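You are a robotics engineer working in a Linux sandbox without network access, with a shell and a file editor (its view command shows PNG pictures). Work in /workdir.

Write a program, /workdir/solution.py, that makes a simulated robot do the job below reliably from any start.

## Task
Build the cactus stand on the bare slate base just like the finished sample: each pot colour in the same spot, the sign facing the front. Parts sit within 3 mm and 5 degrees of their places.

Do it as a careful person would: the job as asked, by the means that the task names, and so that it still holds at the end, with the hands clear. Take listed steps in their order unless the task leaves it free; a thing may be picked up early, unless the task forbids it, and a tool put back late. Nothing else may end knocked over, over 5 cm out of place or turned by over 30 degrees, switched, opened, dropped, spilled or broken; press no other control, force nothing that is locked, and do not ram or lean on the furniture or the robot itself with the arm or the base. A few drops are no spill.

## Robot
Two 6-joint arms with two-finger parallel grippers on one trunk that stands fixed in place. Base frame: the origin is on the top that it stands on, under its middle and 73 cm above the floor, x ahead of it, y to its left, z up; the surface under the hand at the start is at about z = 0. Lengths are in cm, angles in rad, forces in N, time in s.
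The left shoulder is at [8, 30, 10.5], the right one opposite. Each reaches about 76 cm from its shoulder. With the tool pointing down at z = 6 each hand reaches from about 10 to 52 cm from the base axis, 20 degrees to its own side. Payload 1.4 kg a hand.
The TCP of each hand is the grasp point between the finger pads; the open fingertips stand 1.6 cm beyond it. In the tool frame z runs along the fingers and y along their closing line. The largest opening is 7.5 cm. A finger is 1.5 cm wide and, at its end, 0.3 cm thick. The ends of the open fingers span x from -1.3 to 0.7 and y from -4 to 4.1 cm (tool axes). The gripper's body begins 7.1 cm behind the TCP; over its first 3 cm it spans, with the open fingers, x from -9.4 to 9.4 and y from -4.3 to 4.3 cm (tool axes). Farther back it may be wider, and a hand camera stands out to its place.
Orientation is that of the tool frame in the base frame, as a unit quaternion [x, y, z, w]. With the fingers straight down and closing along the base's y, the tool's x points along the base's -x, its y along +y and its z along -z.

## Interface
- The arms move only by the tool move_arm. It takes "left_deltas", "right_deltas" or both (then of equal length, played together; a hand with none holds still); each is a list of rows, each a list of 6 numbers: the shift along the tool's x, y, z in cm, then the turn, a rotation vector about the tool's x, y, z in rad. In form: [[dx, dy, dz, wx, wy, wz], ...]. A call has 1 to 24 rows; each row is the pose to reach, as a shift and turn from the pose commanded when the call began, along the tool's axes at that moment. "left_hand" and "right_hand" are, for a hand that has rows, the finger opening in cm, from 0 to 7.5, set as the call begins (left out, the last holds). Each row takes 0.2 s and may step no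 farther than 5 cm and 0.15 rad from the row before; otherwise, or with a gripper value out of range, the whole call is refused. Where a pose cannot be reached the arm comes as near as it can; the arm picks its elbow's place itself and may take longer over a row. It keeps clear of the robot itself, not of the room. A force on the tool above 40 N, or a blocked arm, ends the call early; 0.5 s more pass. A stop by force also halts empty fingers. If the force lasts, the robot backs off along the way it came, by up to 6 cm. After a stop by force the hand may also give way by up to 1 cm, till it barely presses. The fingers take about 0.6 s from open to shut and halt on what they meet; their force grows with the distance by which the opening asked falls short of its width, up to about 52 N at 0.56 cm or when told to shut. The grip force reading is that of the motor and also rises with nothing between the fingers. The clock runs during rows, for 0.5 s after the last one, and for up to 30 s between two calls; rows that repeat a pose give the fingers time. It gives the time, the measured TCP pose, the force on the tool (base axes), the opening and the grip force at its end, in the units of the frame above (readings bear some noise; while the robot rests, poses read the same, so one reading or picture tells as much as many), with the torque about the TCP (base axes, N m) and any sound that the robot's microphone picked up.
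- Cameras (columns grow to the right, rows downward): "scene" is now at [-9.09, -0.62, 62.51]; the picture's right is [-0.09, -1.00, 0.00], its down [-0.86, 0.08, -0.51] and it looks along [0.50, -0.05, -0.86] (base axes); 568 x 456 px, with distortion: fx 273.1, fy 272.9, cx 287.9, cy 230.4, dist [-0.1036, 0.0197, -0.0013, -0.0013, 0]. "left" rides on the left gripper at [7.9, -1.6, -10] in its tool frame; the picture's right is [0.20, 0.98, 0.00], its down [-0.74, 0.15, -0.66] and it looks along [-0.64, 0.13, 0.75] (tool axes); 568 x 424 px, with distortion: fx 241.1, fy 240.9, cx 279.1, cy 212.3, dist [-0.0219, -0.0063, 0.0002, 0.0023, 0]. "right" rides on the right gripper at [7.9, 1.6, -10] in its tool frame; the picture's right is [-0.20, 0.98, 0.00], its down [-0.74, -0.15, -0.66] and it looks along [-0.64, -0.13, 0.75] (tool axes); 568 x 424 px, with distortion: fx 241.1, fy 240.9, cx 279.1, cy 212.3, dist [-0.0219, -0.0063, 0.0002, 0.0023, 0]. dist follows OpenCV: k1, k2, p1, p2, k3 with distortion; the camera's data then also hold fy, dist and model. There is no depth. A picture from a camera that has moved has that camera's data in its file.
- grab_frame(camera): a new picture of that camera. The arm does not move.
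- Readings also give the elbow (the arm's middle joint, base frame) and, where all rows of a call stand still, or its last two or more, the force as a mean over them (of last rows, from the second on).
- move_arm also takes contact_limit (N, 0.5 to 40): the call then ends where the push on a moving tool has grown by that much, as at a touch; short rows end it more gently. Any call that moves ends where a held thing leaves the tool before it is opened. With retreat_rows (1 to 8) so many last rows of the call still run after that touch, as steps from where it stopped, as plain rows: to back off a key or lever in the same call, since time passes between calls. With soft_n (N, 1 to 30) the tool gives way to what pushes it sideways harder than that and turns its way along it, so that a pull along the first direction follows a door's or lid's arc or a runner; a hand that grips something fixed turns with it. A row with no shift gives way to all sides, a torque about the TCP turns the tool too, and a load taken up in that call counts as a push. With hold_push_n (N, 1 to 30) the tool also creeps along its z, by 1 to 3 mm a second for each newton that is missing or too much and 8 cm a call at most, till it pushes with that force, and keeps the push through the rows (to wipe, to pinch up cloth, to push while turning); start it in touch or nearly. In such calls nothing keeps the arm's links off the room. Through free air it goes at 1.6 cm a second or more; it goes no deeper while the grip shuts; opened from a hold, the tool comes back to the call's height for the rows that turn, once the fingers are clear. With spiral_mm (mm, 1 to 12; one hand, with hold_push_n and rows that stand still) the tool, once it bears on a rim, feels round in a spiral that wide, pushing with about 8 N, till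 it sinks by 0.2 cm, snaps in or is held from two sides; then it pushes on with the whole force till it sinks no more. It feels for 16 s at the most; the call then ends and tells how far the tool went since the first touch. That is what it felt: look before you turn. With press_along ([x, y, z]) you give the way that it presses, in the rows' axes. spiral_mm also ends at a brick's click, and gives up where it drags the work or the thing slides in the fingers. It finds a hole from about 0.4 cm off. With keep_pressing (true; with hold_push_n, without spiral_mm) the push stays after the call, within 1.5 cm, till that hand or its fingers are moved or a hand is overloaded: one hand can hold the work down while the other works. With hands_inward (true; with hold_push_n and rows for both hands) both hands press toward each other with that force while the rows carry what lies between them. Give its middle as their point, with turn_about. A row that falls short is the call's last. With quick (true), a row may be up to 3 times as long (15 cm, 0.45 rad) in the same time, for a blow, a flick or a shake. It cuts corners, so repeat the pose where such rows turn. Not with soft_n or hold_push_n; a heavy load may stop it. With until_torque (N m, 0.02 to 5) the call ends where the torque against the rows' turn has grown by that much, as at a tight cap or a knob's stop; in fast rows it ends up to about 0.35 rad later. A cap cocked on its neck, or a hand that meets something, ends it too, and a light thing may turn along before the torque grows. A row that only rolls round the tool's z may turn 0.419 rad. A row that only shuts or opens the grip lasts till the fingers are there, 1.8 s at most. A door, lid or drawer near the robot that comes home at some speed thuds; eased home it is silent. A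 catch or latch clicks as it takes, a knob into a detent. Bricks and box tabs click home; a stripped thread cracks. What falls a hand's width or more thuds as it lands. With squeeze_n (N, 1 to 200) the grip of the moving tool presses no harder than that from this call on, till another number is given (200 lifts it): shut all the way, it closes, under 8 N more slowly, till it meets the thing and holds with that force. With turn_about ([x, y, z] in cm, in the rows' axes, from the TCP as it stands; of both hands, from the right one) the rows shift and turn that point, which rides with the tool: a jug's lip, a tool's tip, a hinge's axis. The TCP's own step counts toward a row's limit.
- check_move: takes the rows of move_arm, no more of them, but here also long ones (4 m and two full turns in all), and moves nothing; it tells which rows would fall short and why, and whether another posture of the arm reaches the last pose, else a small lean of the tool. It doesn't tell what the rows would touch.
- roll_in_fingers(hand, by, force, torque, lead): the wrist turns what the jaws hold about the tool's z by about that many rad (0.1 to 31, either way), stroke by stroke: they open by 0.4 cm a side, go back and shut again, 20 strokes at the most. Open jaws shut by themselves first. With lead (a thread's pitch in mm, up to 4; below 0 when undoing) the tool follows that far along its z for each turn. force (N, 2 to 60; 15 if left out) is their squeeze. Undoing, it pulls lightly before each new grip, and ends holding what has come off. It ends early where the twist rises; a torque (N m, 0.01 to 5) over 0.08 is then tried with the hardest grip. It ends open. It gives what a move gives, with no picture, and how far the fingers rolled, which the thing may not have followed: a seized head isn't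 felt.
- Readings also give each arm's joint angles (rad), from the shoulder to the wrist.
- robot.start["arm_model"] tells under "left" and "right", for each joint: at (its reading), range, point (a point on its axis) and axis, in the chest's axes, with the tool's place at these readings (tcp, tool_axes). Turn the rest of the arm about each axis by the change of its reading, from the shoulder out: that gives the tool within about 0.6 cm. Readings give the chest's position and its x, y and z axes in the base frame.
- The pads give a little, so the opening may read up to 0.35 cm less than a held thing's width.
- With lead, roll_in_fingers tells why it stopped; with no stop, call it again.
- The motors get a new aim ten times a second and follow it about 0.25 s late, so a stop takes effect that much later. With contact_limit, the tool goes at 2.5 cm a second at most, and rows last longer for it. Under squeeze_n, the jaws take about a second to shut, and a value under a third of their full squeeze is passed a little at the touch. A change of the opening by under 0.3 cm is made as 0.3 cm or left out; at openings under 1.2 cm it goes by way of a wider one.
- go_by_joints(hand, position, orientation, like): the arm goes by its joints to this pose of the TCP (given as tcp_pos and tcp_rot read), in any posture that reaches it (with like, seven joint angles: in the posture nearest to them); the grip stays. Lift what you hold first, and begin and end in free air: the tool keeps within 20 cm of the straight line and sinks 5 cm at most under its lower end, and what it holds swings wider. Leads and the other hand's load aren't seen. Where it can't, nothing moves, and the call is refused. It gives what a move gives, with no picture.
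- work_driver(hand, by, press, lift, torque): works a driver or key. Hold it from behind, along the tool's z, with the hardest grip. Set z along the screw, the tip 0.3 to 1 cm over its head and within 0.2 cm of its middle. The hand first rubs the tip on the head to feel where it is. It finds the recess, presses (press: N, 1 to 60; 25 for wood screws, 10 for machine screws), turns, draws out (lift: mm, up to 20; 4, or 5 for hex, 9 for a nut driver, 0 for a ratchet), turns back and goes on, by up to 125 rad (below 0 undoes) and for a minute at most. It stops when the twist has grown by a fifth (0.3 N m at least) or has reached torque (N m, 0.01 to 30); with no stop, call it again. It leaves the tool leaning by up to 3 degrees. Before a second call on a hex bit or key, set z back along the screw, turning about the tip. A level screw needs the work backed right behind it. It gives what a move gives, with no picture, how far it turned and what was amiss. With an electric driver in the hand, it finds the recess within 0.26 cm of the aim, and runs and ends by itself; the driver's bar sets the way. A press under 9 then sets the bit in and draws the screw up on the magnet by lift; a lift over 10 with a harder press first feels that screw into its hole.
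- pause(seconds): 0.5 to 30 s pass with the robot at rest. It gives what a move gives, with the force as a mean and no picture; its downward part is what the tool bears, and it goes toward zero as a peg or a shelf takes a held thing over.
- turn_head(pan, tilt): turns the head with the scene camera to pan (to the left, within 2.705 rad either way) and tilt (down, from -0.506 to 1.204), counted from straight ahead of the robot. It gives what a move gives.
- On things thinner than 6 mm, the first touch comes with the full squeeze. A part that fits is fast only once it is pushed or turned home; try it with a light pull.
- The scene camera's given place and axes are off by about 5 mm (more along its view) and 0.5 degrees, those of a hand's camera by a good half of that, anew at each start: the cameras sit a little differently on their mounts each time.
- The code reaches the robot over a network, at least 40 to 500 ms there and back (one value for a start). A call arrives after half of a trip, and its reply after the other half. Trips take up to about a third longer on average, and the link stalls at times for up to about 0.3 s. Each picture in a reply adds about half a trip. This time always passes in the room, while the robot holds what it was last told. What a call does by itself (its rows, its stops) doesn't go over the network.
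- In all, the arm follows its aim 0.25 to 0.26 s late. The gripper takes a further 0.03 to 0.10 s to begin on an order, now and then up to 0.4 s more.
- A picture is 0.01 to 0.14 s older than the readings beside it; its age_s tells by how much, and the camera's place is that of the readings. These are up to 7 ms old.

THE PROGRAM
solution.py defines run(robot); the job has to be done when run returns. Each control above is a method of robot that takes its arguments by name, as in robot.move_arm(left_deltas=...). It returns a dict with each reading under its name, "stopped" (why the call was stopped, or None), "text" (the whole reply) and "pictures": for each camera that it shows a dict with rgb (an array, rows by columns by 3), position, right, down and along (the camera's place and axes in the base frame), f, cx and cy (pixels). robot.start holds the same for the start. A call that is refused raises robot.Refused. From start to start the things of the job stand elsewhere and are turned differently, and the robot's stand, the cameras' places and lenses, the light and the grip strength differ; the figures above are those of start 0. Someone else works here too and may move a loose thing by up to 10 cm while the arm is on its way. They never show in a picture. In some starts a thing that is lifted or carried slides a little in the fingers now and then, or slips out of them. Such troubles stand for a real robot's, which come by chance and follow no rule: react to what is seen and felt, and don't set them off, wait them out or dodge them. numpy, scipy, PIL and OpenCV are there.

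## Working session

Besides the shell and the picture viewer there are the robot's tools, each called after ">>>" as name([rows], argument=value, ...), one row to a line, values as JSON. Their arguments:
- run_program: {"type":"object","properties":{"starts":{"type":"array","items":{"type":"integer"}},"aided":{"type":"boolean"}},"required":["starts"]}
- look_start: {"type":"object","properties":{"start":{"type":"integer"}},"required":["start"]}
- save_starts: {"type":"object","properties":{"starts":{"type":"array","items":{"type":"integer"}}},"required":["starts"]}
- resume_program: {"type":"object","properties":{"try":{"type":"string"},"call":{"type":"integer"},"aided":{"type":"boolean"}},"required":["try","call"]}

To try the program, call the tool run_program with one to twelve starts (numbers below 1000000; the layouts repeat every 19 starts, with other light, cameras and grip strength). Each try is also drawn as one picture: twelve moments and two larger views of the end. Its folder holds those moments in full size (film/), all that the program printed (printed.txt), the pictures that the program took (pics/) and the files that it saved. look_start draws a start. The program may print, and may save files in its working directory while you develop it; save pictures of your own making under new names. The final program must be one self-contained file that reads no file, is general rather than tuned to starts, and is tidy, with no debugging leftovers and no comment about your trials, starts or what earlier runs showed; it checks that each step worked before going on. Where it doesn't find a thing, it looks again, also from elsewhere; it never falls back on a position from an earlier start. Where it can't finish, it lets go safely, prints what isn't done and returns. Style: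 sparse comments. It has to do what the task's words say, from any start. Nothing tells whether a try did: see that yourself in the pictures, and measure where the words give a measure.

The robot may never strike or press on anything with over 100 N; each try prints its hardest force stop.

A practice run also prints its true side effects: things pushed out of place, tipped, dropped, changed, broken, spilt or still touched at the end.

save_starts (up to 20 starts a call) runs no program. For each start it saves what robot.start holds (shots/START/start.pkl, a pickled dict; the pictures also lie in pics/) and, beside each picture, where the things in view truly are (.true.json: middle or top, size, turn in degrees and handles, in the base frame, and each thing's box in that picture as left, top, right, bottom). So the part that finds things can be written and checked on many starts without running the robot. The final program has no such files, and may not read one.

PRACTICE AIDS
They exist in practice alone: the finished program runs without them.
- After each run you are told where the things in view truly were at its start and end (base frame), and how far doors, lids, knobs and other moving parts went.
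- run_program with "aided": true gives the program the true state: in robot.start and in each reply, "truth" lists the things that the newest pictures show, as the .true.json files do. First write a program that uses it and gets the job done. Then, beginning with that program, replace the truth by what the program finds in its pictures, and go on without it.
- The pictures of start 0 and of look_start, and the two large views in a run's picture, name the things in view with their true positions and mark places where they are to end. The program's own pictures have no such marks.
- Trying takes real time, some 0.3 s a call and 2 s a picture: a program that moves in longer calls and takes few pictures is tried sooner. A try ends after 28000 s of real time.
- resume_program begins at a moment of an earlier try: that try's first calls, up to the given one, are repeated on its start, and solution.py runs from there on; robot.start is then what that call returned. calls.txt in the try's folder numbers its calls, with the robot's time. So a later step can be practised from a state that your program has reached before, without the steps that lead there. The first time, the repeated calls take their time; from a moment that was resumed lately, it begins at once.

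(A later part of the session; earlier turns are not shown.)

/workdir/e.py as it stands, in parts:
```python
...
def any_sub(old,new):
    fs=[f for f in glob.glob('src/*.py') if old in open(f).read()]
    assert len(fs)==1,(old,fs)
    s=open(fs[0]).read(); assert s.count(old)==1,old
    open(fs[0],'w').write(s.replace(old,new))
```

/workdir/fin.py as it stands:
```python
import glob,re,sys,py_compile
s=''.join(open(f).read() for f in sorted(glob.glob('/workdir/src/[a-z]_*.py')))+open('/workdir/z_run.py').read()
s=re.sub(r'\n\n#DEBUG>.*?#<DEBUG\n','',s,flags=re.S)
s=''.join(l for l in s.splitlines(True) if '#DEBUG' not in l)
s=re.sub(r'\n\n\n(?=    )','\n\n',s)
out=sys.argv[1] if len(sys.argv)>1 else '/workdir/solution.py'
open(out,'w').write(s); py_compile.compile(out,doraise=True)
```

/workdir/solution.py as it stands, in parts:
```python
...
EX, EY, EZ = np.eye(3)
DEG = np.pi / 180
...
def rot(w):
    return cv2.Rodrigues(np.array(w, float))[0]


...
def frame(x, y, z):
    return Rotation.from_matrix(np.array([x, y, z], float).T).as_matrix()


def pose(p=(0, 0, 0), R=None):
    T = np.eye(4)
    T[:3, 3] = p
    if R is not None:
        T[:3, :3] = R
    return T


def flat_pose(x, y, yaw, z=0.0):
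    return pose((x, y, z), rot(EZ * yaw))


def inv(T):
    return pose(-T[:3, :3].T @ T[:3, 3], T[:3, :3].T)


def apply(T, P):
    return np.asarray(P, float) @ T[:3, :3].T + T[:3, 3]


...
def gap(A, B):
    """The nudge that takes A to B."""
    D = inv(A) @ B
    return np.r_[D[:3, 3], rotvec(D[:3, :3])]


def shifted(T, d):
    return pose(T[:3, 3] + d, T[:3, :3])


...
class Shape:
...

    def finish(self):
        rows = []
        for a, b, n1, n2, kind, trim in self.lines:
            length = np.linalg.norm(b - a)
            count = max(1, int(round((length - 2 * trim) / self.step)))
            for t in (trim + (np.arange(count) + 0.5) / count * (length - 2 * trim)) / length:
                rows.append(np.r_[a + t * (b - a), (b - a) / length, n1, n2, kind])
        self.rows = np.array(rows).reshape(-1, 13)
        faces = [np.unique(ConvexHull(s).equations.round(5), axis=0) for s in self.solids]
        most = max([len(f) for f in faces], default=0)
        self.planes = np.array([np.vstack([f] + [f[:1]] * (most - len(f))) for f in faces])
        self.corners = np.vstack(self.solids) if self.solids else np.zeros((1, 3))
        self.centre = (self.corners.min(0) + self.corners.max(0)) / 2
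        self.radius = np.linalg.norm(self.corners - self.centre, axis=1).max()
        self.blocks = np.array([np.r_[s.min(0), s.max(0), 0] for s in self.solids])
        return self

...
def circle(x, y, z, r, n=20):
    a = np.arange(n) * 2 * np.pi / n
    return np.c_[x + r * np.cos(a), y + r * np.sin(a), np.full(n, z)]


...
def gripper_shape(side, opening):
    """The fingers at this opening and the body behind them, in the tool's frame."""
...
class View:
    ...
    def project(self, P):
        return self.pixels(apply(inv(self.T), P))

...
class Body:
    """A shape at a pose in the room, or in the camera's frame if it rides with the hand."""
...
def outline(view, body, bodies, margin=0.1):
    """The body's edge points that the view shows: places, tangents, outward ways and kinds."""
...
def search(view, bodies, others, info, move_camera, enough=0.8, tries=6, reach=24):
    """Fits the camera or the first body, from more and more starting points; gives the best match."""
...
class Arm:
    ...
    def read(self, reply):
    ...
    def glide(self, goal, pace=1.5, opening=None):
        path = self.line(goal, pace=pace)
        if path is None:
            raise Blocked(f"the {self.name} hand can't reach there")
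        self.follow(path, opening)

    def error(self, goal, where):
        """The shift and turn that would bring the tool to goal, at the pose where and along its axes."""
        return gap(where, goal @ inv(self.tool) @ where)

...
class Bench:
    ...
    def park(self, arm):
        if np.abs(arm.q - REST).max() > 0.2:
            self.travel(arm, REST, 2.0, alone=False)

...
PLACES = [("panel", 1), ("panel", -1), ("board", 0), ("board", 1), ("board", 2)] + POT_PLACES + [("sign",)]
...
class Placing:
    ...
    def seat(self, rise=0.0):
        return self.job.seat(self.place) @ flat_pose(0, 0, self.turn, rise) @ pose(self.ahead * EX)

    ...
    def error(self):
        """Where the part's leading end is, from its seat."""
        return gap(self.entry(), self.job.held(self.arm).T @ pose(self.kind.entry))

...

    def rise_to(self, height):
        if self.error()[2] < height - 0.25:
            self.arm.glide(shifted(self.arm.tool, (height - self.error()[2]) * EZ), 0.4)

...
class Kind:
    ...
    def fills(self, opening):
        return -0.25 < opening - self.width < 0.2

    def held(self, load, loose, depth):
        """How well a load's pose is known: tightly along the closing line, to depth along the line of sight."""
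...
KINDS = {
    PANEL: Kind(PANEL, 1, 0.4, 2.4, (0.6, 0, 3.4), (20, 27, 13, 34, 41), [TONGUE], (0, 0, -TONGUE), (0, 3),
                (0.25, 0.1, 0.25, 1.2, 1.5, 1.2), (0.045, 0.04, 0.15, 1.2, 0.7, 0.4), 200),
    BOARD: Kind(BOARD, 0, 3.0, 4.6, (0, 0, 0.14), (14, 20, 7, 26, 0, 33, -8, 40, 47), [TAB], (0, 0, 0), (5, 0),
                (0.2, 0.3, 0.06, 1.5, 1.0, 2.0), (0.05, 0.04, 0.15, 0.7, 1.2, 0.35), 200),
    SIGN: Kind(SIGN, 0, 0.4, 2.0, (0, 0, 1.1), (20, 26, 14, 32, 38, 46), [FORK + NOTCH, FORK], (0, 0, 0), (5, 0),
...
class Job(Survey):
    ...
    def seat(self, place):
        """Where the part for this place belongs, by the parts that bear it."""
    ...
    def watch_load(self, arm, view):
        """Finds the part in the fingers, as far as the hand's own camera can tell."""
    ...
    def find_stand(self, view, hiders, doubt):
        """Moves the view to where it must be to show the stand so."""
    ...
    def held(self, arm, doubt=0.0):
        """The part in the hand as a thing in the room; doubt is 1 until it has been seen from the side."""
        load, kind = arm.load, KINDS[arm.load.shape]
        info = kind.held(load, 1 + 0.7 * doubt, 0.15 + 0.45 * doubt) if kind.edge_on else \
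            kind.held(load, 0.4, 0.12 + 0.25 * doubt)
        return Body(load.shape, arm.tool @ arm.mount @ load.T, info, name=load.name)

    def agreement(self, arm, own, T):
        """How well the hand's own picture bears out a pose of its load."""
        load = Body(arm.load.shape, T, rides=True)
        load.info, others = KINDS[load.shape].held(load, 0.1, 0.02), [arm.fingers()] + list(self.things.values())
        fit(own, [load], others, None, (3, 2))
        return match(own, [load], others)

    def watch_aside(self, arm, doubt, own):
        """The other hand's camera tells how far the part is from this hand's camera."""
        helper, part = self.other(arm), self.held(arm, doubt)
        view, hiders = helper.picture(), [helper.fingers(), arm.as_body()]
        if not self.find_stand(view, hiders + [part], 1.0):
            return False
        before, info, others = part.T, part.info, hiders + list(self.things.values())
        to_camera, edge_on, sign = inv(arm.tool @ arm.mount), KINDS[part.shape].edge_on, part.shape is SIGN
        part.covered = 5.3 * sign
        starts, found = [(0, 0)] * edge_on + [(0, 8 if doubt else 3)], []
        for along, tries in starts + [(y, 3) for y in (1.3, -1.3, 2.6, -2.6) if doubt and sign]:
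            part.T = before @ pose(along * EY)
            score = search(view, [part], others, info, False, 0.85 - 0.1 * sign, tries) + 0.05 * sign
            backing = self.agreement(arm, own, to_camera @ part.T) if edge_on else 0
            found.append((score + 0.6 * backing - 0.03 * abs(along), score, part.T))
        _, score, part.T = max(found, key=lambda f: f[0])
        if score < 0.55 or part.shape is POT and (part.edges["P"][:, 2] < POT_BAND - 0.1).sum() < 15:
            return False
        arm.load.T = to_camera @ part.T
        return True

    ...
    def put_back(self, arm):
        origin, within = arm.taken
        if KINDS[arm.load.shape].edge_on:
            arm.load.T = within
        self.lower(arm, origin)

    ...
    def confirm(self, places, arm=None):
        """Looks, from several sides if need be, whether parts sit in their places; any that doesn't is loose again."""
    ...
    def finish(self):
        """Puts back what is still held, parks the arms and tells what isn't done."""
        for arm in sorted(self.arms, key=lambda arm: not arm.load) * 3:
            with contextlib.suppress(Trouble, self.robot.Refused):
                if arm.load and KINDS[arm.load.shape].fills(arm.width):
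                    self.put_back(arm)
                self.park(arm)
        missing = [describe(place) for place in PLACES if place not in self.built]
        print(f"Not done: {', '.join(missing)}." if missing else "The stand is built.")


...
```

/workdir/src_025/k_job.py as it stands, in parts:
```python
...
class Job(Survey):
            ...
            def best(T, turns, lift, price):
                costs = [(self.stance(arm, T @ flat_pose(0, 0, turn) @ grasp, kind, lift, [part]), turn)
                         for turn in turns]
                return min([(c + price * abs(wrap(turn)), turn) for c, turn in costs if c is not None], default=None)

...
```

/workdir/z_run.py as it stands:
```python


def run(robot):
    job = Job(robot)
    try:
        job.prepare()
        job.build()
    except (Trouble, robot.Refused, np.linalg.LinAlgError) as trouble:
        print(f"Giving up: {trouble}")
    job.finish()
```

View /tmp/z254.png

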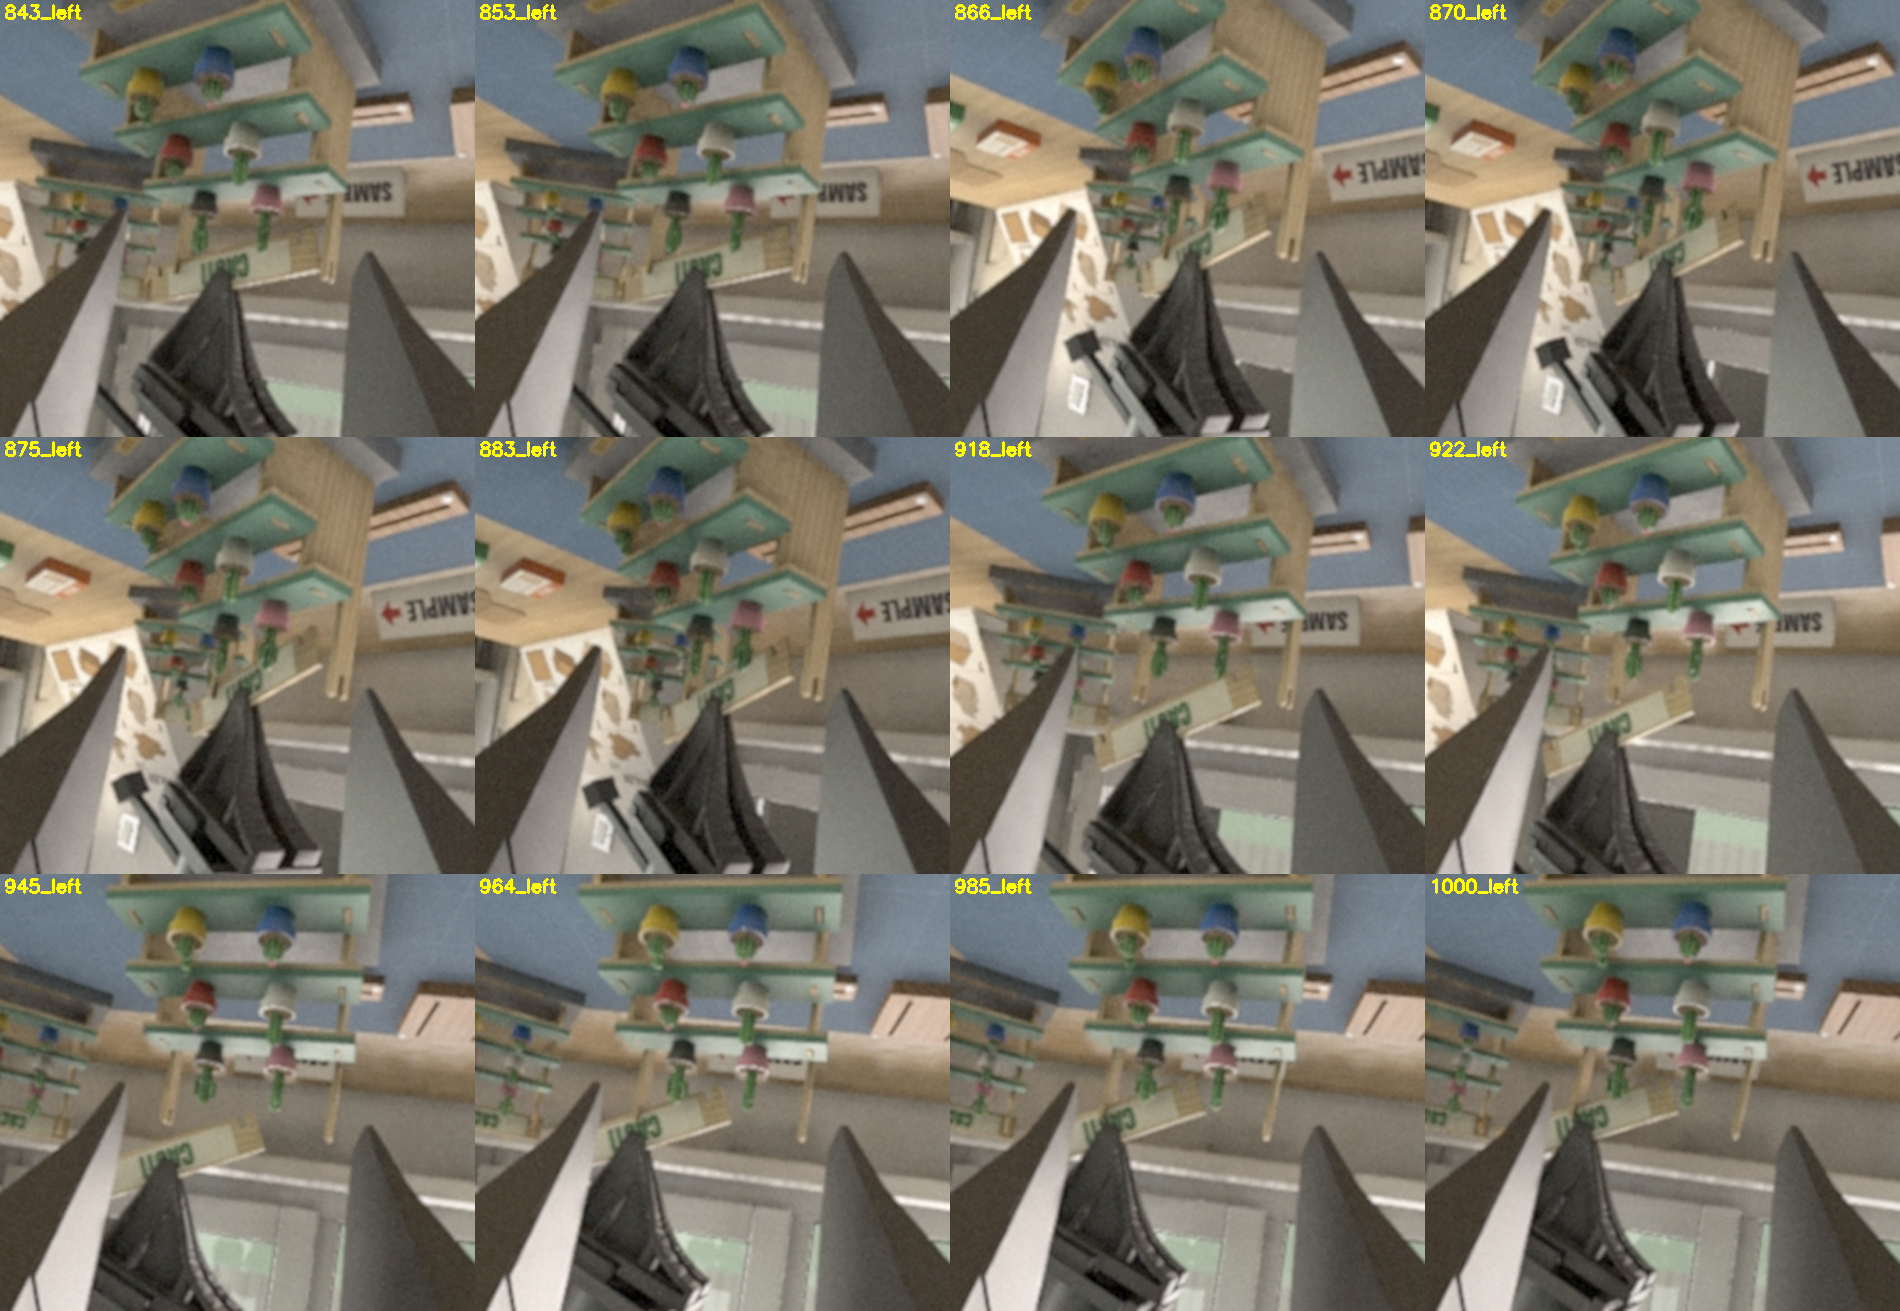

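```bash
cd /workdir; ls src; grep -n "^class Body" -A16 solution.py; grep -n "^def search" -A32 solution.py; grep -n "^class View" -A26 solution.py; grep -n "^def pose" -A8 solution.py;  sed -n '1681,1730p;1756,1771p;1875,1901p' solution.py; grep -n "def glide" -A10 solution.py; grep -n "def picture" -A10 solution.py; grep -n "^def rot\|^def spin\|^def turned\|^def moved\|^def flat_pose\|^def spread\|^def gripper_shape" -A5 solution.py; grep -n "self.mount" solution.py | head -5; cat runs/052_start254/pics/917_right.json | head -c 900; grep -n "def survey" -A14 solution.py
```

```text
a_geom.py
b_shapes.py
c_vision.py
c_visionz.py
d_arm.py
e_room.py
f_calib.py
g_note.py
h_bench.py
i_survey.py
j_place.py
k_job.py
385:class Body:
386-    """A shape at a pose in the room, or in the camera's frame if it rides with the hand."""
387-    covered = 0  # how far from its middle it has another colour than its own
388-
389-    def __init__(self, shape, T, info=None, rides=False, name=""):
390-        self.shape, self.T, self.info, self.rides, self.name = shape, T, info, rides, name
391-        self.seen = self.shown = self.missed = 0
392-        self.tint, self.studied = None, False
393-
394-    def in_camera(self, view):
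395-        return self.T if self.rides else inv(view.T) @ self.T
396-
397-    def in_room(self, view):
398-        return view.T @ self.T if self.rides else self.T
399-
400-
401-def hidden(view, Q, bodies, own=None, margin=0.1):
627:def search(view, bodies, others, info, move_camera, enough=0.8, tries=6, reach=24):
628-    """Fits the camera or the first body, from more and more starting points; gives the best match."""
629-    rng = np.random.default_rng(1)
630-    holder = view if move_camera else bodies[0]
631-    start, found = holder.T.copy(), []
632-    if not move_camera:
633-        holder.info = info
634-    for k in range(tries + 1):
635-        holder.T = nudge(start, rng.multivariate_normal(np.zeros(6), np.linalg.inv(info)) * (k > 1))
636-        if k:
637-            seek(view, bodies, others, info, move_camera, reach, 2 + (reach > 30))
638-        fit(view, bodies, others, info if move_camera else None, origin=start)
639-        score, moved = match(view, bodies, others), gap(start, holder.T)
640-        found.append((score - 0.005 * moved @ info @ moved, score, holder.T))
641-        if found[-1][0] >= enough:
642-            break
643-    _, score, holder.T = max(found, key=lambda f: f[0])
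644-    if holder.T is not found[-1][2]:
645-        fit(view, bodies, others, info if move_camera else None, (2, 2), start)
646-    if not move_camera:
647-        holder.info = None
648-    return score
649-
650-
651-# ---------------------------------------------------------------- finding things on the table
652-
653-def probes(hue, contrast, points, *ways, signed=True):
654-    """Pairs of places, the first of which has that much more of a hue than the second."""
655-    return [(hue, contrast, signed, np.array(p, float), np.add(p, way)) for p in points for way in ways]
656-
657-
658-def border(hue, contrast, x, y, z, width, signed=True):
659-    out = []
347:class View:
348-    def __init__(self, pic):
349-        self.rgb = np.ascontiguousarray(pic["rgb"][..., :3]).astype(np.float32)
350-        self.h, self.w = self.rgb.shape[:2]
351-        self.f = np.array([pic["f"], pic.get("fy", pic["f"])], float)
352-        self.c = np.array([pic["cx"], pic["cy"]], float)
353-        self.dist = np.array(pic.get("dist", np.zeros(5)), float)
354-        self.told = pose(pic["position"], frame(pic["right"], pic["down"], pic["along"]))
355-        self.T = self.told.copy()
356-
357-    def pixels(self, Q):
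358-        """Pixels of points in the camera's frame; far off the picture if they are behind it."""
359-        z = np.maximum(Q[..., 2], 1e-3)
360-        x, y = Q[..., 0] / z, Q[..., 1] / z
361-        k1, k2, p1, p2, k3 = self.dist
362-        r = np.minimum(x * x + y * y, 3.0)
363-        g = 1 + r * (k1 + r * (k2 + r * k3))
364-        u = x * g + 2 * p1 * x * y + p2 * (r + 2 * x * x)
365-        v = y * g + 2 * p2 * x * y + p1 * (r + 2 * y * y)
366-        uv = np.stack([u, v], -1) * self.f + self.c
367-        return np.where((Q[..., 2:] > 0.5) & (r[..., None] < 3.0), uv, -1e4)
368-
369-    def project(self, P):
370-        return self.pixels(apply(inv(self.T), P))
371-
372-    def inside(self, uv, edge=3):
373-        return (uv[..., 0] > edge) & (uv[..., 0] < self.w - 1 - edge) & \
42:def pose(p=(0, 0, 0), R=None):
43-    T = np.eye(4)
44-    T[:3, 3] = p
45-    if R is not None:
46-        T[:3, :3] = R
47-    return T
48-
49-
50-def flat_pose(x, y, yaw, z=0.0):
class Kind:
    """How a kind of part is held and put in place."""

    def __init__(self, shape, across, width, opening, tip, leans, rims, entry, reach, take, put, squeeze):
        self.shape, self.across, self.width, self.opening, self.tip = shape, across, width, opening, np.array(tip)
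        self.leans, self.rims, self.entry, self.reach = leans, rims, np.array(entry, float), np.array(reach)
        self.take, self.put, self.squeeze, self.lift = take, put, squeeze, rims[0] + 0.6
        self.room, self.firm = (0.7, 4) if shape is POT else (1.2, 9)
        self.hover = np.array({BOARD: (-1.3, 0, 1.2), POT: (-0.8, 0, 1.5)}.get(shape, (0, 0, 1.5))) + rims[0] * EZ
        self.edge_on = width < 1

    def grasps(self):
        """Cost, the tool's pose in the part's frame, the opening and how the closing fingers turn the part."""
        wide = self.opening
        spots = {BOARD: [(cost + extra, y * EY, opening, skew * DEG)
                         for extra, opening, skew in ((0, wide, 0), (1.8, 3.7, 0), (2, wide, 15), (2, wide, -15))
                         for cost, y in ((0, 0), (1.1, 1.8), (1.1, -1.8), (7, 4.5), (7, -4.5))],
                 SIGN: [(0.6 * abs(y), y * EY, wide, 0) for y in (0, 2, -2, 4, -4)],
                 POT: [(0, 0.22 * EZ, wide, 0), (2, (0.3, 0, 0.15), 3.0, 0), (2, (-0.3, 0, 0.1), 3.0, 0)]}
        found = []
        for rank, lean in enumerate(np.array(self.leans) * DEG):
            for yaw in (0,) if self.across == 1 else (np.pi / 2, -np.pi / 2):
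                axes = tool_axes(yaw, lean)
                for cost, aside, opening, skew in spots.get(self.shape, [(0, 0, wide, 0)]):
                    tip = self.tip + aside + 0.55 * abs(np.sin(lean)) * (self.shape is not POT) * EZ
                    found.append((cost + 0.3 * min(rank, 7), pose(tip - 1.6 * axes[:, 2], axes), opening,
                                  pose(tip, rot(skew * EZ)) @ pose(-tip)))
        return sorted(found, key=lambda f: f[0])

    def fills(self, opening):
        return -0.25 < opening - self.width < 0.2

    def held(self, load, loose, depth):
        """How well a load's pose is known: tightly along the closing line, to depth along the line of sight."""
        axis, pinch = np.arange(3) == self.across, self.tip + 0.6 * EZ
        shift, turn = (0.02, 0.2) if self.edge_on else (0.05, 1.0)
        cov = np.linalg.inv(spread(np.where(axis, shift, 0.12 * loose), np.where(axis, 1.5 * loose, turn)))
        sight = unit((pinch - inv(load.T)[:3, 3]) * ~axis)
        cov[:3, :3] += (depth ** 2 - (0.12 * loose) ** 2) * np.outer(sight, sight)
        lever = np.eye(6)
        lever[:3, 3:] = np.cross(np.eye(3), pinch)
        return np.linalg.inv(lever @ cov @ lever.T)

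    def pinched(self, within):
        """The part's pose in the tool's frame once the fingers have centred and squared it."""
        closing = within[:3, self.across] * np.sign(within[1, self.across])
        tip = apply(within, self.tip)
        return pose(tip * [1, 0, 1], rot(np.cross(closing, EY))) @ pose(-tip) @ within


    def seat(self, place):
        """Where the part for this place belongs, by the parts that bear it."""
        what, *at = place
        if what == "panel":
            return nudge(self.base.T, [SLOT_X, at[0] * SLOT_Y, BASE_TOP, 0, 0, 0])
        if what == "pot":
            board = self.built["board", at[0]].T
            side = at[1] * np.sign(board[:3, 1] @ self.base.T[:3, 1])
            return pose(apply(board, (0, side * POCKET_Y, BOARD_TOP - POCKET)), self.base.T[:3, :3])
        x, z, up = (STEP_X[at[0]], STEP_Z[at[0]], TAB) if what == "board" else \
            (POST_X, POST_Z - FORK - NOTCH, FORK + NOTCH)
        left, right = (apply(self.built["panel", side].T, (x, 0, z + up)) for side in (1, -1))
        upright = self.base.T[:3, 2]
        ahead = unit(np.cross(left - right, upright))
        return pose((left + right) / 2 - up * upright, frame(ahead, np.cross(upright, ahead), upright))

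    def take(self, part, plan):
        kind, arm, grasp, part.T = KINDS[part.shape], plan.arm, plan.grasp, plan.start
        self.attempt = (arm, part.T @ grasp)
        for span, doubt in ((7.0, 0.45 if part.studied and kind.edge_on else 1.0), (2.5, 0.15)):
            self.travel(arm, self.stand_off(arm, part.T @ grasp, span, plan.opening), 0.3 * span - 0.25, plan.opening)
            if not self.watch_part(arm, part, doubt):
                part.tint, part.studied, part.missed = None, False, part.missed + 1
                self.empty.append((part.shape, part.T))
                raise Trouble(f"the {part.name} isn't where it was")
        tip = pose(apply(part.T, kind.tip), part.T[:3, :3])
        for span in (1.4, 0.3) if plan.opening < kind.opening else (0.3,):
            arm.glide(backed(part.T @ grasp, span + 0.1), 0.8)
            arm.settle(backed(part.T @ grasp, span), tip, np.array(kind.take) * [1, 1, 3, 1, 1, 1], 4)
            self.watch_part(arm, part, 0.05)
        if arm.settle(part.T @ grasp, tip, kind.take) > 3.5:
            raise Trouble(f"the fingers don't get round the {part.name}")
        within = inv(arm.tool) @ part.T
        arm.grip(0, squeeze_n=kind.squeeze)
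        if not kind.fills(arm.width):
            arm.grip(plan.opening)
            arm.glide(backed(arm.tool, 2.5))
            raise Trouble(f"the {part.name} wasn't gripped")
        del self.things[part.name]
        arm.load = Body(part.shape, inv(arm.mount) @ kind.pinched(within), rides=True, name=part.name)
        arm.load.tint, arm.taken = part.tint, (part.T @ plan.skew, arm.load.T)
        arm.glide(shifted(arm.tool, kind.lift * EZ), 0.5)
        self.watch_load(arm, arm.picture())
940:    def glide(self, goal, pace=1.5, opening=None):
941-        path = self.line(goal, pace=pace)
942-        if path is None:
943-            raise Blocked(f"the {self.name} hand can't reach there")
944-        self.follow(path, opening)
945-
946-    def error(self, goal, where):
947-        """The shift and turn that would bring the tool to goal, at the pose where and along its axes."""
948-        return gap(where, goal @ inv(self.tool) @ where)
949-
950-    def correct(self, error, where, tolerance):
999:    def picture(self):
1000-        """The hand's view, once the arm has stopped swinging."""
1001-        if np.any(np.abs(self.aim - self.motor) > 2.5 * FRICTION):
1002-            self.read(self.robot.pause(seconds=1.5))
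1003-        view = View(self.robot.grab_frame(camera=self.name)["pictures"][self.name])
1004-        view.T = self.tool @ self.mount
1005-        return view
1006-
1007-    def fingers(self):
1008-        return Body(gripper_shape(self.side, round(self.width, 2)), inv(self.mount), rides=True)
1009-
26:def rot(w):
27-    return cv2.Rodrigues(np.array(w, float))[0]
28-
29-
30:def rotvec(R):
31-    v = np.array([R[2, 1] - R[1, 2], R[0, 2] - R[2, 0], R[1, 0] - R[0, 1]]) / 2
32-    sin, cos = np.sqrt(v @ v), (np.trace(R) - 1) / 2
33-    if cos < -0.9:
34-        return Rotation.from_matrix(R).as_rotvec()
35-    return v * np.arctan2(sin, cos) / max(sin, 1e-12)
--
50:def flat_pose(x, y, yaw, z=0.0):
51-    return pose((x, y, z), rot(EZ * yaw))
52-
53-
54-def inv(T):
55-    return pose(-T[:3, :3].T @ T[:3, 3], T[:3, :3].T)
--
90:def spread(shift, turn):
91-    """Information matrix of a pose that is known to so many cm and degrees."""
92-    s = np.r_[np.ones(3) * shift, np.ones(3) * turn * DEG]
93-    return np.diag(1 / s ** 2)
94-
95-
--
170:def gripper_shape(side, opening):
171-    """The fingers at this opening and the body behind them, in the tool's frame."""
172-    S = Shape((1, 1, 1), halo=0.06)
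173-    for s in (1, -1):
174-        def at(x, y, z):
175-            return np.array([x, s * (opening / 2 + y), z])
808:        self.mount = inv(self.told) @ View(start["pictures"][name]).told
1004:        view.T = self.tool @ self.mount
1008:        return Body(gripper_shape(self.side, round(self.width, 2)), inv(self.mount), rides=True)
{"position": [35.52, -22.69, 23.97], "right": [-0.9813, 0.1153, 0.1543], "down": [0.1915, 0.4982, 0.8456], "along": [0.0207, 0.8594, -0.5109], "f": 241.1, "cx": 279.1, "cy": 212.3, "fy": 240.9, "dist": [-0.0219, -0.0063, 0.0002, 0.0023, 0], "model": "radial", "age_s": 0.101}1448:    def survey(self, *needs):
1449-        """Looks over the table until the needed things are found."""
1450-        for view, hiders in self.overviews():
1451-            chart, boards, pots = Chart(view), self.count_due(BOARD), self.count_due(POT)
1452-            self.chart_fixtures(chart)
1453-            for name, locate in (("base", self.chart_base), ("sample", self.chart_sample)):
1454-                if not hiders or name not in self.things:
1455-                    locate(chart)
1456-            self.chart_loose(view, hiders, "board", BOARD, chart.find(board_pattern(), 90, 0.56), boards)
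1457-            self.chart_loose(view, hiders, "pot", POT, chart.find_pots(0.45), pots and pots + 2)
1458-            if not self.missing(needs):
1459-                return
1460-        raise Trouble(f"the {' and the '.join(self.missing(needs))} can't be found")
1461-
1462-    def find(self, *needs):
```

```bash
cd /workdir; cat > t254.py <<'E'
import json,sys,time,types,importlib.util,numpy as np,cv2
from multiprocessing import Pool
sp=importlib.util.spec_from_file_location('S','final_047.py'); S=importlib.util.module_from_spec(sp); sp.loader.exec_module(S)
from numpy import pi
D='runs/052_start254/pics/'
def V(n):
    j=json.load(open(D+n+'.json')); j['rgb']=cv2.imread(D+n+'.png')[...,::-1]; return S.View(j)
def mount(s): return S.pose((7.9,-1.6*s,-10),S.frame((0.2*s,.98,0),(-.74,.15*s,-.66),(-.64,.13*s,.75)))
def one(pair):
    own,view=V(f'{pair}_right'),V(f'{pair+1}_left')
    job=S.Job.__new__(S.Job); base=S.Body(S.BASE,S.flat_pose(30.6,-9.1,(-85+90)*S.DEG),name='base')
    job.things={'base':base}; job.built={}
    for pl in S.PLACES[:-1]:
        sh={'panel':S.PANEL,'board':S.BOARD,'pot':S.POT}[pl[0]]
        job.built[pl]=job.things[str(pl)]=S.Body(sh,job.seat(pl),name=str(pl))
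    fr=S.Body(S.gripper_shape(-1,0.3),S.inv(mount(-1)),rides=True); fl=S.Body(S.gripper_shape(1,7.5),S.inv(mount(1)),rides=True)
    ok0=job.find_stand(own,[fr],2.5)
    tool=own.T@S.inv(mount(-1)); hand=S.Body(S.gripper_shape(-1,0.3),tool)
    ok=job.find_stand(view,[fl,hand],2.5)
    tip=S.apply(tool,np.array([0,0,1.6])); k=S.KINDS[S.SIGN]
    R=job.seat(('sign',))[:3,:3]
    T0=S.pose(tip-R@(k.tip+0.25*S.EZ),R)
    load=S.Body(S.SIGN,S.inv(own.T)@T0,rides=True); info=k.held(load,1.7,0.6)
    out=f'{pair} stand {ok0} {ok}: '; im=view.rgb.astype(np.uint8)[...,::-1].copy(); best=None
    for t in (0,10,-10,20,-20):
        part=S.Body(S.SIGN,T0@S.pose(k.tip,S.rot(t*S.DEG*S.EX))@S.pose(-k.tip),info); part.covered=5.3
        sc=S.search(view,[part],[fl,hand]+list(job.things.values()),info,False,0.75,3)+0.05
        g=S.gap(T0@S.pose(k.tip),part.T@S.pose(k.tip))
        out+=f'| {t}: {sc:.2f} tilt {g[3]/S.DEG:.0f} y {g[1]:.1f} z {g[2]:.1f} '
        if best is None or sc>best[0]: best=(sc,part.T)
    for u,v in view.project(S.outline(view,S.Body(S.SIGN,best[1]),[])['P']@best[1][:3,:3].T+best[1][:3,3]): cv2.circle(im,(int(u),int(v)),0,(0,0,255),-1)
    return out,cv2.resize(im[60:290,150:400],(475,437))
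if __name__=='__main__':
    r=Pool(8).map(one,[794,814,842,865,874,917,921,944])
    for o,_ in r: print(o)
    cv2.imwrite('/tmp/t254.png',np.vstack([np.hstack([x[1] for x in r[i:i+4]]) for i in (0,4)]))
E
OMP_NUM_THREADS=1 timeout 80 python t254.py; grep -n "def base" -B1 -A3 solution.py | head; grep -n "^BASE\b\|^BASE,\|^PLACES" solution.py
```

```text
794 stand True True: | 0: 0.68 tilt -3 y 0.3 z -0.4 | 10: 0.37 tilt 8 y -0.4 z 0.2 | -10: 0.61 tilt -7 y 0.3 z -0.1 | 20: 0.35 tilt 20 y 0.3 z -0.1 | -20: 0.36 tilt -20 y -1.2 z 1.3 
814 stand True True: | 0: 0.76 tilt -4 y 0.2 z -0.3 | 10: 0.37 tilt 10 y -0.5 z 0.3 | -10: 0.66 tilt -8 y 0.1 z -0.1 | 20: 0.37 tilt 22 y 0.3 z -0.1 | -20: 0.36 tilt -14 y 0.2 z 0.4 
842 stand True True: | 0: 0.63 tilt 0 y -1.2 z 1.1 | 10: 0.37 tilt 11 y -0.7 z 0.3 | -10: 0.85 tilt -12 y 0.0 z -0.3 | 20: 0.37 tilt 18 y -0.0 z 0.0 | -20: 0.51 tilt -17 y 0.1 z -0.0 
865 stand True True: | 0: 0.51 tilt 2 y -0.4 z 0.4 | 10: 0.47 tilt 11 y 0.4 z -0.3 | -10: 0.71 tilt -16 y -0.2 z -0.3 | 20: 0.29 tilt 20 y 0.1 z 0.0 | -20: 0.69 tilt -20 y -0.2 z -0.2 
874 stand True True: | 0: 0.49 tilt 1 y -0.8 z 0.7 | 10: 0.47 tilt 11 y 0.3 z -0.2 | -10: 0.63 tilt -19 y 0.1 z -0.5 | 20: 0.37 tilt 20 y 0.1 z 0.0 | -20: 0.58 tilt -21 y -0.2 z -0.2 
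917 stand True True: | 0: 0.50 tilt 0 y 0.0 z -0.1 | 10: 0.42 tilt 11 y -0.5 z 0.2 | -10: 0.47 tilt -7 y -0.1 z 0.2 | 20: 0.31 tilt 21 y -0.8 z 0.3 | -20: 0.70 tilt -22 y -0.2 z -0.3 
921 stand True True: | 0: 0.60 tilt -0 y 0.7 z -0.7 | 10: 0.41 tilt 9 y -0.1 z 0.1 | -10: 0.50 tilt -15 y -0.4 z 0.6 | 20: 0.33 tilt 20 y -0.2 z 0.1 | -20: 0.75 tilt -24 y -0.1 z -0.5 
944 stand True True: | 0: 0.45 tilt 1 y -0.5 z 0.5 | 10: 0.13 tilt 10 y -0.3 z 0.2 | -10: 0.52 tilt -10 y 0.1 z -0.4 | 20: 0.12 tilt 20 y 0.0 z -0.0 | -20: 0.75 tilt -25 y -0.2 z -0.3 
216-
217:def base_shape():
218-    S = Shape(SLATE, 0.25)
219-    S.prism(rectangle((-6.3, 6.3), (-7.5, 7.5), 0), BASE_TOP * EZ)
220-    S.lines = [line for line in S.lines if max(line[0][2], line[1][2]) > 1]
--
1215-    @property
1216:    def base(self):
1217-        return self.things["base"]
1218-
338:BASE, PANEL, PAIR, BOARD, SIGN, POT = base_shape(), panel_shape(), pair_shape(), board_shape(), sign_shape(), PotShape()
1328:PLACES = [("panel", 1), ("panel", -1), ("board", 0), ("board", 1), ("board", 2)] + POT_PLACES + [("sign",)]
```

```bash
cd /workdir; python - <<'E'
def sub(f,a,b):
    s=open(f).read(); assert s.count(a)==1,(f,a,s.count(a)); open(f,'w').write(s.replace(a,b))
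import glob
def where(a): return [f for f in glob.glob('src/*.py') if a in open(f).read()][0]
f=where('def watch_aside')
s=open(f).read(); i=s.index('def watch_aside'); print(s[i:i+1900])
f=where('def rise_to'); s=open(f).read(); i=s.index('def rise_to'); print(s[i:i+300])
f=where('def finish'); s=open(f).read(); i=s.index('def finish'); print(s[i:i+900])
E
grep -n "FORK\b.*=\|NOTCH.*=" solution.py | head -3
```

```text
def watch_aside(self, arm, doubt, own):
        """The other hand's camera tells how far the part is from this hand's camera."""
        helper, part = self.other(arm), self.held(arm, doubt)
        view, hiders = helper.picture(), [helper.fingers(), arm.as_body()]
        if not self.find_stand(view, hiders + [part], 1.0):
            note("aside fails", helper, view, [part] + self.frame_parts(), s2=self.score)  #DEBUG
            return False
        before, info, others = part.T, part.info, hiders + list(self.things.values())
        to_camera, edge_on, sign = inv(arm.tool @ arm.mount), KINDS[part.shape].edge_on, part.shape is SIGN
        part.covered = 5.3 * sign
        starts, found = [(0, 0)] * edge_on + [(0, 8 if doubt else 3)], []
        for along, tries in starts + [(y, 3) for y in (1.3, -1.3, 2.6, -2.6) if doubt and sign]:
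            part.T = before @ pose(along * EY)
            score = search(view, [part], others, info, False, 0.85 - 0.1 * sign, tries) + 0.05 * sign
            backing = self.agreement(arm, own, to_camera @ part.T) if edge_on else 0
            found.append((score + 0.6 * backing - 0.03 * abs(along), score, part.T))
        _, score, part.T = max(found, key=lambda f: f[0])
        note("aside", helper, view, [part] + self.frame_parts(), score=score, all=[f[0] for f in found], s2=self.score, d=gap(before, part.T) * [1, 1, 1, 57, 57, 57], sd=np.sqrt(np.diag(part.cov))[:3], n=part.shown)  #DEBUG
        if score < 0.55 or part.shape is POT and (part.edges["P"][:, 2] < POT_BAND - 0.1).sum() < 15:
            return False
        arm.load.T = to_camera @ part.T
        return True

    def lower(self, arm, T):
        """Sets the part in the hand down at a pose on the table, or back into its slot."""
        def goal(rise):
            return shifted(T @ inv(arm.mount @ arm.load.T), rise * EZ)

        kind = KINDS[arm.load.shape]
        s
def rise_to(self, height):
        if self.error()[2] < height - 0.25:
            self.arm.glide(shifted(self.arm.tool, (height - self.error()[2]) * EZ), 0.4)

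    def insert(self):
        rims = self.kind.rims
        for attempt, ahead in enumerate(GROPE):
            self.rise_to(rims[0] + 0.35
def finish(self):
        rows = []
        for a, b, n1, n2, kind, trim in self.lines:
            length = np.linalg.norm(b - a)
            count = max(1, int(round((length - 2 * trim) / self.step)))
            for t in (trim + (np.arange(count) + 0.5) / count * (length - 2 * trim)) / length:
                rows.append(np.r_[a + t * (b - a), (b - a) / length, n1, n2, kind])
        self.rows = np.array(rows).reshape(-1, 13)
        faces = [np.unique(ConvexHull(s).equations.round(5), axis=0) for s in self.solids]
        most = max([len(f) for f in faces], default=0)
        self.planes = np.array([np.vstack([f] + [f[:1]] * (most - len(f))) for f in faces])
        self.corners = np.vstack(self.solids) if self.solids else np.zeros((1, 3))
        self.centre = (self.corners.min(0) + self.corners.max(0)) / 2
        self.radius = np.linalg.norm(self.corners - self.centre, axis=1).max
211:POST_X, POST_Z, FORK, NOTCH = 4.8, 12.68, 1.15, 1.0
```

```bash
cd /workdir; cp -r src src_047_keep; python - <<'E'
import glob
def sub(a,b):
    fs=[f for f in glob.glob('src/*.py') if a in open(f).read()]; assert len(fs)==1,(a,fs)
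    s=open(fs[0]).read(); assert s.count(a)==1; open(fs[0],'w').write(s.replace(a,b))
sub('''        part.covered = 5.3 * sign
        starts, found = [(0, 0)] * edge_on + [(0, 8 if doubt else 3)], []
        for along, tries in starts + [(y, 3) for y in (1.3, -1.3, 2.6, -2.6) if doubt and sign]:
            part.T = before @ pose(along * EY)
            score = search(view, [part], others, info, False, 0.85 - 0.1 * sign, tries) + 0.05 * sign
            backing = self.agreement(arm, own, to_camera @ part.T) if edge_on else 0
            found.append((score + 0.6 * backing - 0.03 * abs(along), score, part.T))
        _, score, part.T = max(found, key=lambda f: f[0])
''','''        part.covered, tip = 5.3 * sign, KINDS[part.shape].tip

        def fitted(tries, along=0.0, tilt=0.0):
            part.T = before @ pose(tip + along * EY, rot(tilt * EX)) @ pose(-tip)
            score = search(view, [part], others, info, False, 0.85 - 0.1 * sign, tries) + 0.05 * sign
            backing = self.agreement(arm, own, to_camera @ part.T) if edge_on else 0
            return score + 0.6 * backing - 0.03 * abs(along) - 0.04 * bool(tilt), score, part.T

        found = [fitted(tries) for tries in [0] * edge_on + [8 if doubt else 3]]
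        found += [fitted(3, along) for along in (1.3, -1.3, 2.6, -2.6) if doubt and sign]
        if sign and max(f[1] for f in found) < 0.75:
            found += [f for f in (fitted(3, 0, tilt * DEG) for tilt in (10, -10, 20, -20)) if f[1] > 0.62]
        _, score, part.T = max(found, key=lambda f: f[0])
''')
sub('''        if self.error()[2] < height - 0.25:
            self.arm.glide(shifted(self.arm.tool, (height - self.error()[2]) * EZ), 0.4)
''','''        """Lifts the part till its lowest end is so far above its seat."""
        e = self.error()
        lowest = e[2] - max(0.0, np.abs(e[3:5]) @ self.kind.reach - 0.3)
        if lowest < height - 0.25:
            self.arm.glide(shifted(self.arm.tool, (height - lowest) * EZ), 0.4)
''')
sub('''    def finish(self):
        """Puts back what is still held, parks the arms and tells what isn't done."""
        for arm in sorted(self.arms, key=lambda arm: not arm.load) * 3:
            with contextlib.suppress(Trouble, self.robot.Refused):
                if arm.load and KINDS[arm.load.shape].fills(arm.width):
                    self.put_back(arm)
                self.park(arm)
''','''    def withdraw(self):
        """Puts back what is still held and parks the arms."""
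        for arm in sorted(self.arms, key=lambda arm: not arm.load) * 3:
            with contextlib.suppress(Trouble, self.robot.Refused):
                if arm.load and KINDS[arm.load.shape].fills(arm.width):
                    self.put_back(arm)
                arm.load = None
                self.park(arm)

    def finish(self):
        """Tells what isn't done; an unfinished stand is first looked over once more."""
        self.withdraw()
        if 0 < len(self.built) < len(PLACES) and not any(arm.load for arm in self.arms):
            with contextlib.suppress(Trouble, self.robot.Refused, np.linalg.LinAlgError):
                self.confirm(list(self.built))
            self.withdraw()
''')
sub('''f"Not done: {', '.join(missing)}."''','''f"Not done, or not seen in place: {', '.join(missing)}."''')
E
python fin.py; diff final_047.py solution.py; python -m pyflakes solution.py 2>&1 | head; awk 'length>120' solution.py | wc -l
cat > t254b.py <<'E'
import json,importlib.util,numpy as np,cv2,types
from multiprocessing import Pool
sp=importlib.util.spec_from_file_location('S','solution.py'); S=importlib.util.module_from_spec(sp); sp.loader.exec_module(S)
D='runs/052_start254/pics/'
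def V(n):
    j=json.load(open(D+n+'.json')); j['rgb']=cv2.imread(D+n+'.png')[...,::-1]; return S.View(j)
def mount(s): return S.pose((7.9,-1.6*s,-10),S.frame((0.2*s,.98,0),(-.74,.15*s,-.66),(-.64,.13*s,.75)))
def one(a):
    pair,tilt0,doubt=a
    own,view=V(f'{pair}_right'),V(f'{pair+1}_left')
    job=S.Job.__new__(S.Job); base=S.Body(S.BASE,S.flat_pose(30.6,-9.1,5*S.DEG),name='base')
    job.things={'base':base}; job.built={}
    for pl in S.PLACES[:-1]:
        job.built[pl]=job.things[str(pl)]=S.Body({'panel':S.PANEL,'board':S.BOARD,'pot':S.POT}[pl[0]],job.seat(pl),name=str(pl))
    fr=S.Body(S.gripper_shape(-1,0.3),S.inv(mount(-1)),rides=True); fl=S.Body(S.gripper_shape(1,7.5),S.inv(mount(1)),rides=True)
    job.find_stand(own,[fr],2.5)
    tool=own.T@S.inv(mount(-1)); hand=S.Body(S.gripper_shape(-1,0.3),tool); job.find_stand(view,[fl,hand],2.5)
    k=S.KINDS[S.SIGN]; R=job.seat(('sign',))[:3,:3]
    T0=S.pose(S.apply(tool,np.array([0,0,1.6]))-R@k.tip,R)
    arm=types.SimpleNamespace(tool=tool,mount=mount(-1),fingers=lambda:fr,as_body=lambda:hand,width=0.3,
        load=S.Body(S.SIGN,S.inv(own.T)@T0@S.pose(k.tip,S.rot(tilt0*S.DEG*S.EX))@S.pose(-k.tip),rides=True))
    job.other=lambda a:types.SimpleNamespace(picture=lambda:view,fingers=lambda:fl)
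    job.watch_load(arm,own)
    ok=job.watch_aside(arm,doubt,own)
    g=S.gap(T0@S.pose(k.tip),own.T@arm.load.T@S.pose(k.tip))
    return f'{a} ok {ok} tilt {g[3]/S.DEG:.0f} y {g[1]:.1f} z {g[2]:.1f}'
if __name__=='__main__':
    print('\n'.join(Pool(8).map(one,[(758,0,1.),(766,0,0),(777,0,0),(794,0,1.),(814,-3,0),(832,-4,0),(842,-4,0),(842,0,1.),(865,-12,1.),(874,0,1.),(917,0,1.),(944,0,1.)])))
E
OMP_NUM_THREADS=1 timeout 100 python t254b.py
```

```text
1645,1646c1645,1649
<         if self.error()[2] < height - 0.25:
<             self.arm.glide(shifted(self.arm.tool, (height - self.error()[2]) * EZ), 0.4)
---
>         """Lifts the part till its lowest end is so far above its seat."""
>         e = self.error()
>         lowest = e[2] - max(0.0, np.abs(e[3:5]) @ self.kind.reach - 0.3)
>         if lowest < height - 0.25:
>             self.arm.glide(shifted(self.arm.tool, (height - lowest) * EZ), 0.4)
1972,1975c1975,1978
<         part.covered = 5.3 * sign
<         starts, found = [(0, 0)] * edge_on + [(0, 8 if doubt else 3)], []
<         for along, tries in starts + [(y, 3) for y in (1.3, -1.3, 2.6, -2.6) if doubt and sign]:
<             part.T = before @ pose(along * EY)
---
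>         part.covered, tip = 5.3 * sign, KINDS[part.shape].tip
> 
>         def fitted(tries, along=0.0, tilt=0.0):
>             part.T = before @ pose(tip + along * EY, rot(tilt * EX)) @ pose(-tip)
1978c1981,1986
<             found.append((score + 0.6 * backing - 0.03 * abs(along), score, part.T))
---
>             return score + 0.6 * backing - 0.03 * abs(along) - 0.04 * bool(tilt), score, part.T
> 
>         found = [fitted(tries) for tries in [0] * edge_on + [8 if doubt else 3]]
>         found += [fitted(3, along) for along in (1.3, -1.3, 2.6, -2.6) if doubt and sign]
>         if sign and max(f[1] for f in found) < 0.75:
>             found += [f for f in (fitted(3, 0, tilt * DEG) for tilt in (10, -10, 20, -20)) if f[1] > 0.62]
2168,2169c2176,2177
<     def finish(self):
<         """Puts back what is still held, parks the arms and tells what isn't done."""
---
>     def withdraw(self):
>         """Puts back what is still held and parks the arms."""
2173a2182
>                 arm.load = None
2174a2184,2191
> 
>     def finish(self):
>         """Tells what isn't done; an unfinished stand is first looked over once more."""
>         self.withdraw()
>         if 0 < len(self.built) < len(PLACES) and not any(arm.load for arm in self.arms):
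>             with contextlib.suppress(Trouble, self.robot.Refused, np.linalg.LinAlgError):
>                 self.confirm(list(self.built))
>             self.withdraw()
2176c2193
<         print(f"Not done: {', '.join(missing)}." if missing else "The stand is built.")
---
>         print(f"Not done, or not seen in place: {', '.join(missing)}." if missing else "The stand is built.")
python3.13: No module named pyflakes
0
(758, 0, 1.0) ok True tilt -1 y 0.3 z -0.7
(766, 0, 0) ok False tilt -0 y 0.0 z -0.0
(777, 0, 0) ok True tilt -4 y 0.1 z -0.3
(794, 0, 1.0) ok True tilt -4 y 1.8 z -0.5
(814, -3, 0) ok False tilt -3 y 0.0 z -0.0
(832, -4, 0) ok False tilt -4 y -0.0 z 0.0
(842, -4, 0) ok False tilt -4 y -0.0 z 0.0
(842, 0, 1.0) ok True tilt -12 y -0.0 z -0.5
(865, -12, 1.0) ok True tilt -16 y -0.1 z -0.5
(874, 0, 1.0) ok True tilt 1 y 1.0 z 0.4
(917, 0, 1.0) ok True tilt -22 y -0.2 z -0.5
(944, 0, 1.0) ok True tilt -25 y -0.2 z -0.5
```

```bash
cd /workdir; cp solution.py final_053.py; python -c "import ast;ast.parse(open('solution.py').read())"; grep -c DEBUG solution.py
```

```text
0
```

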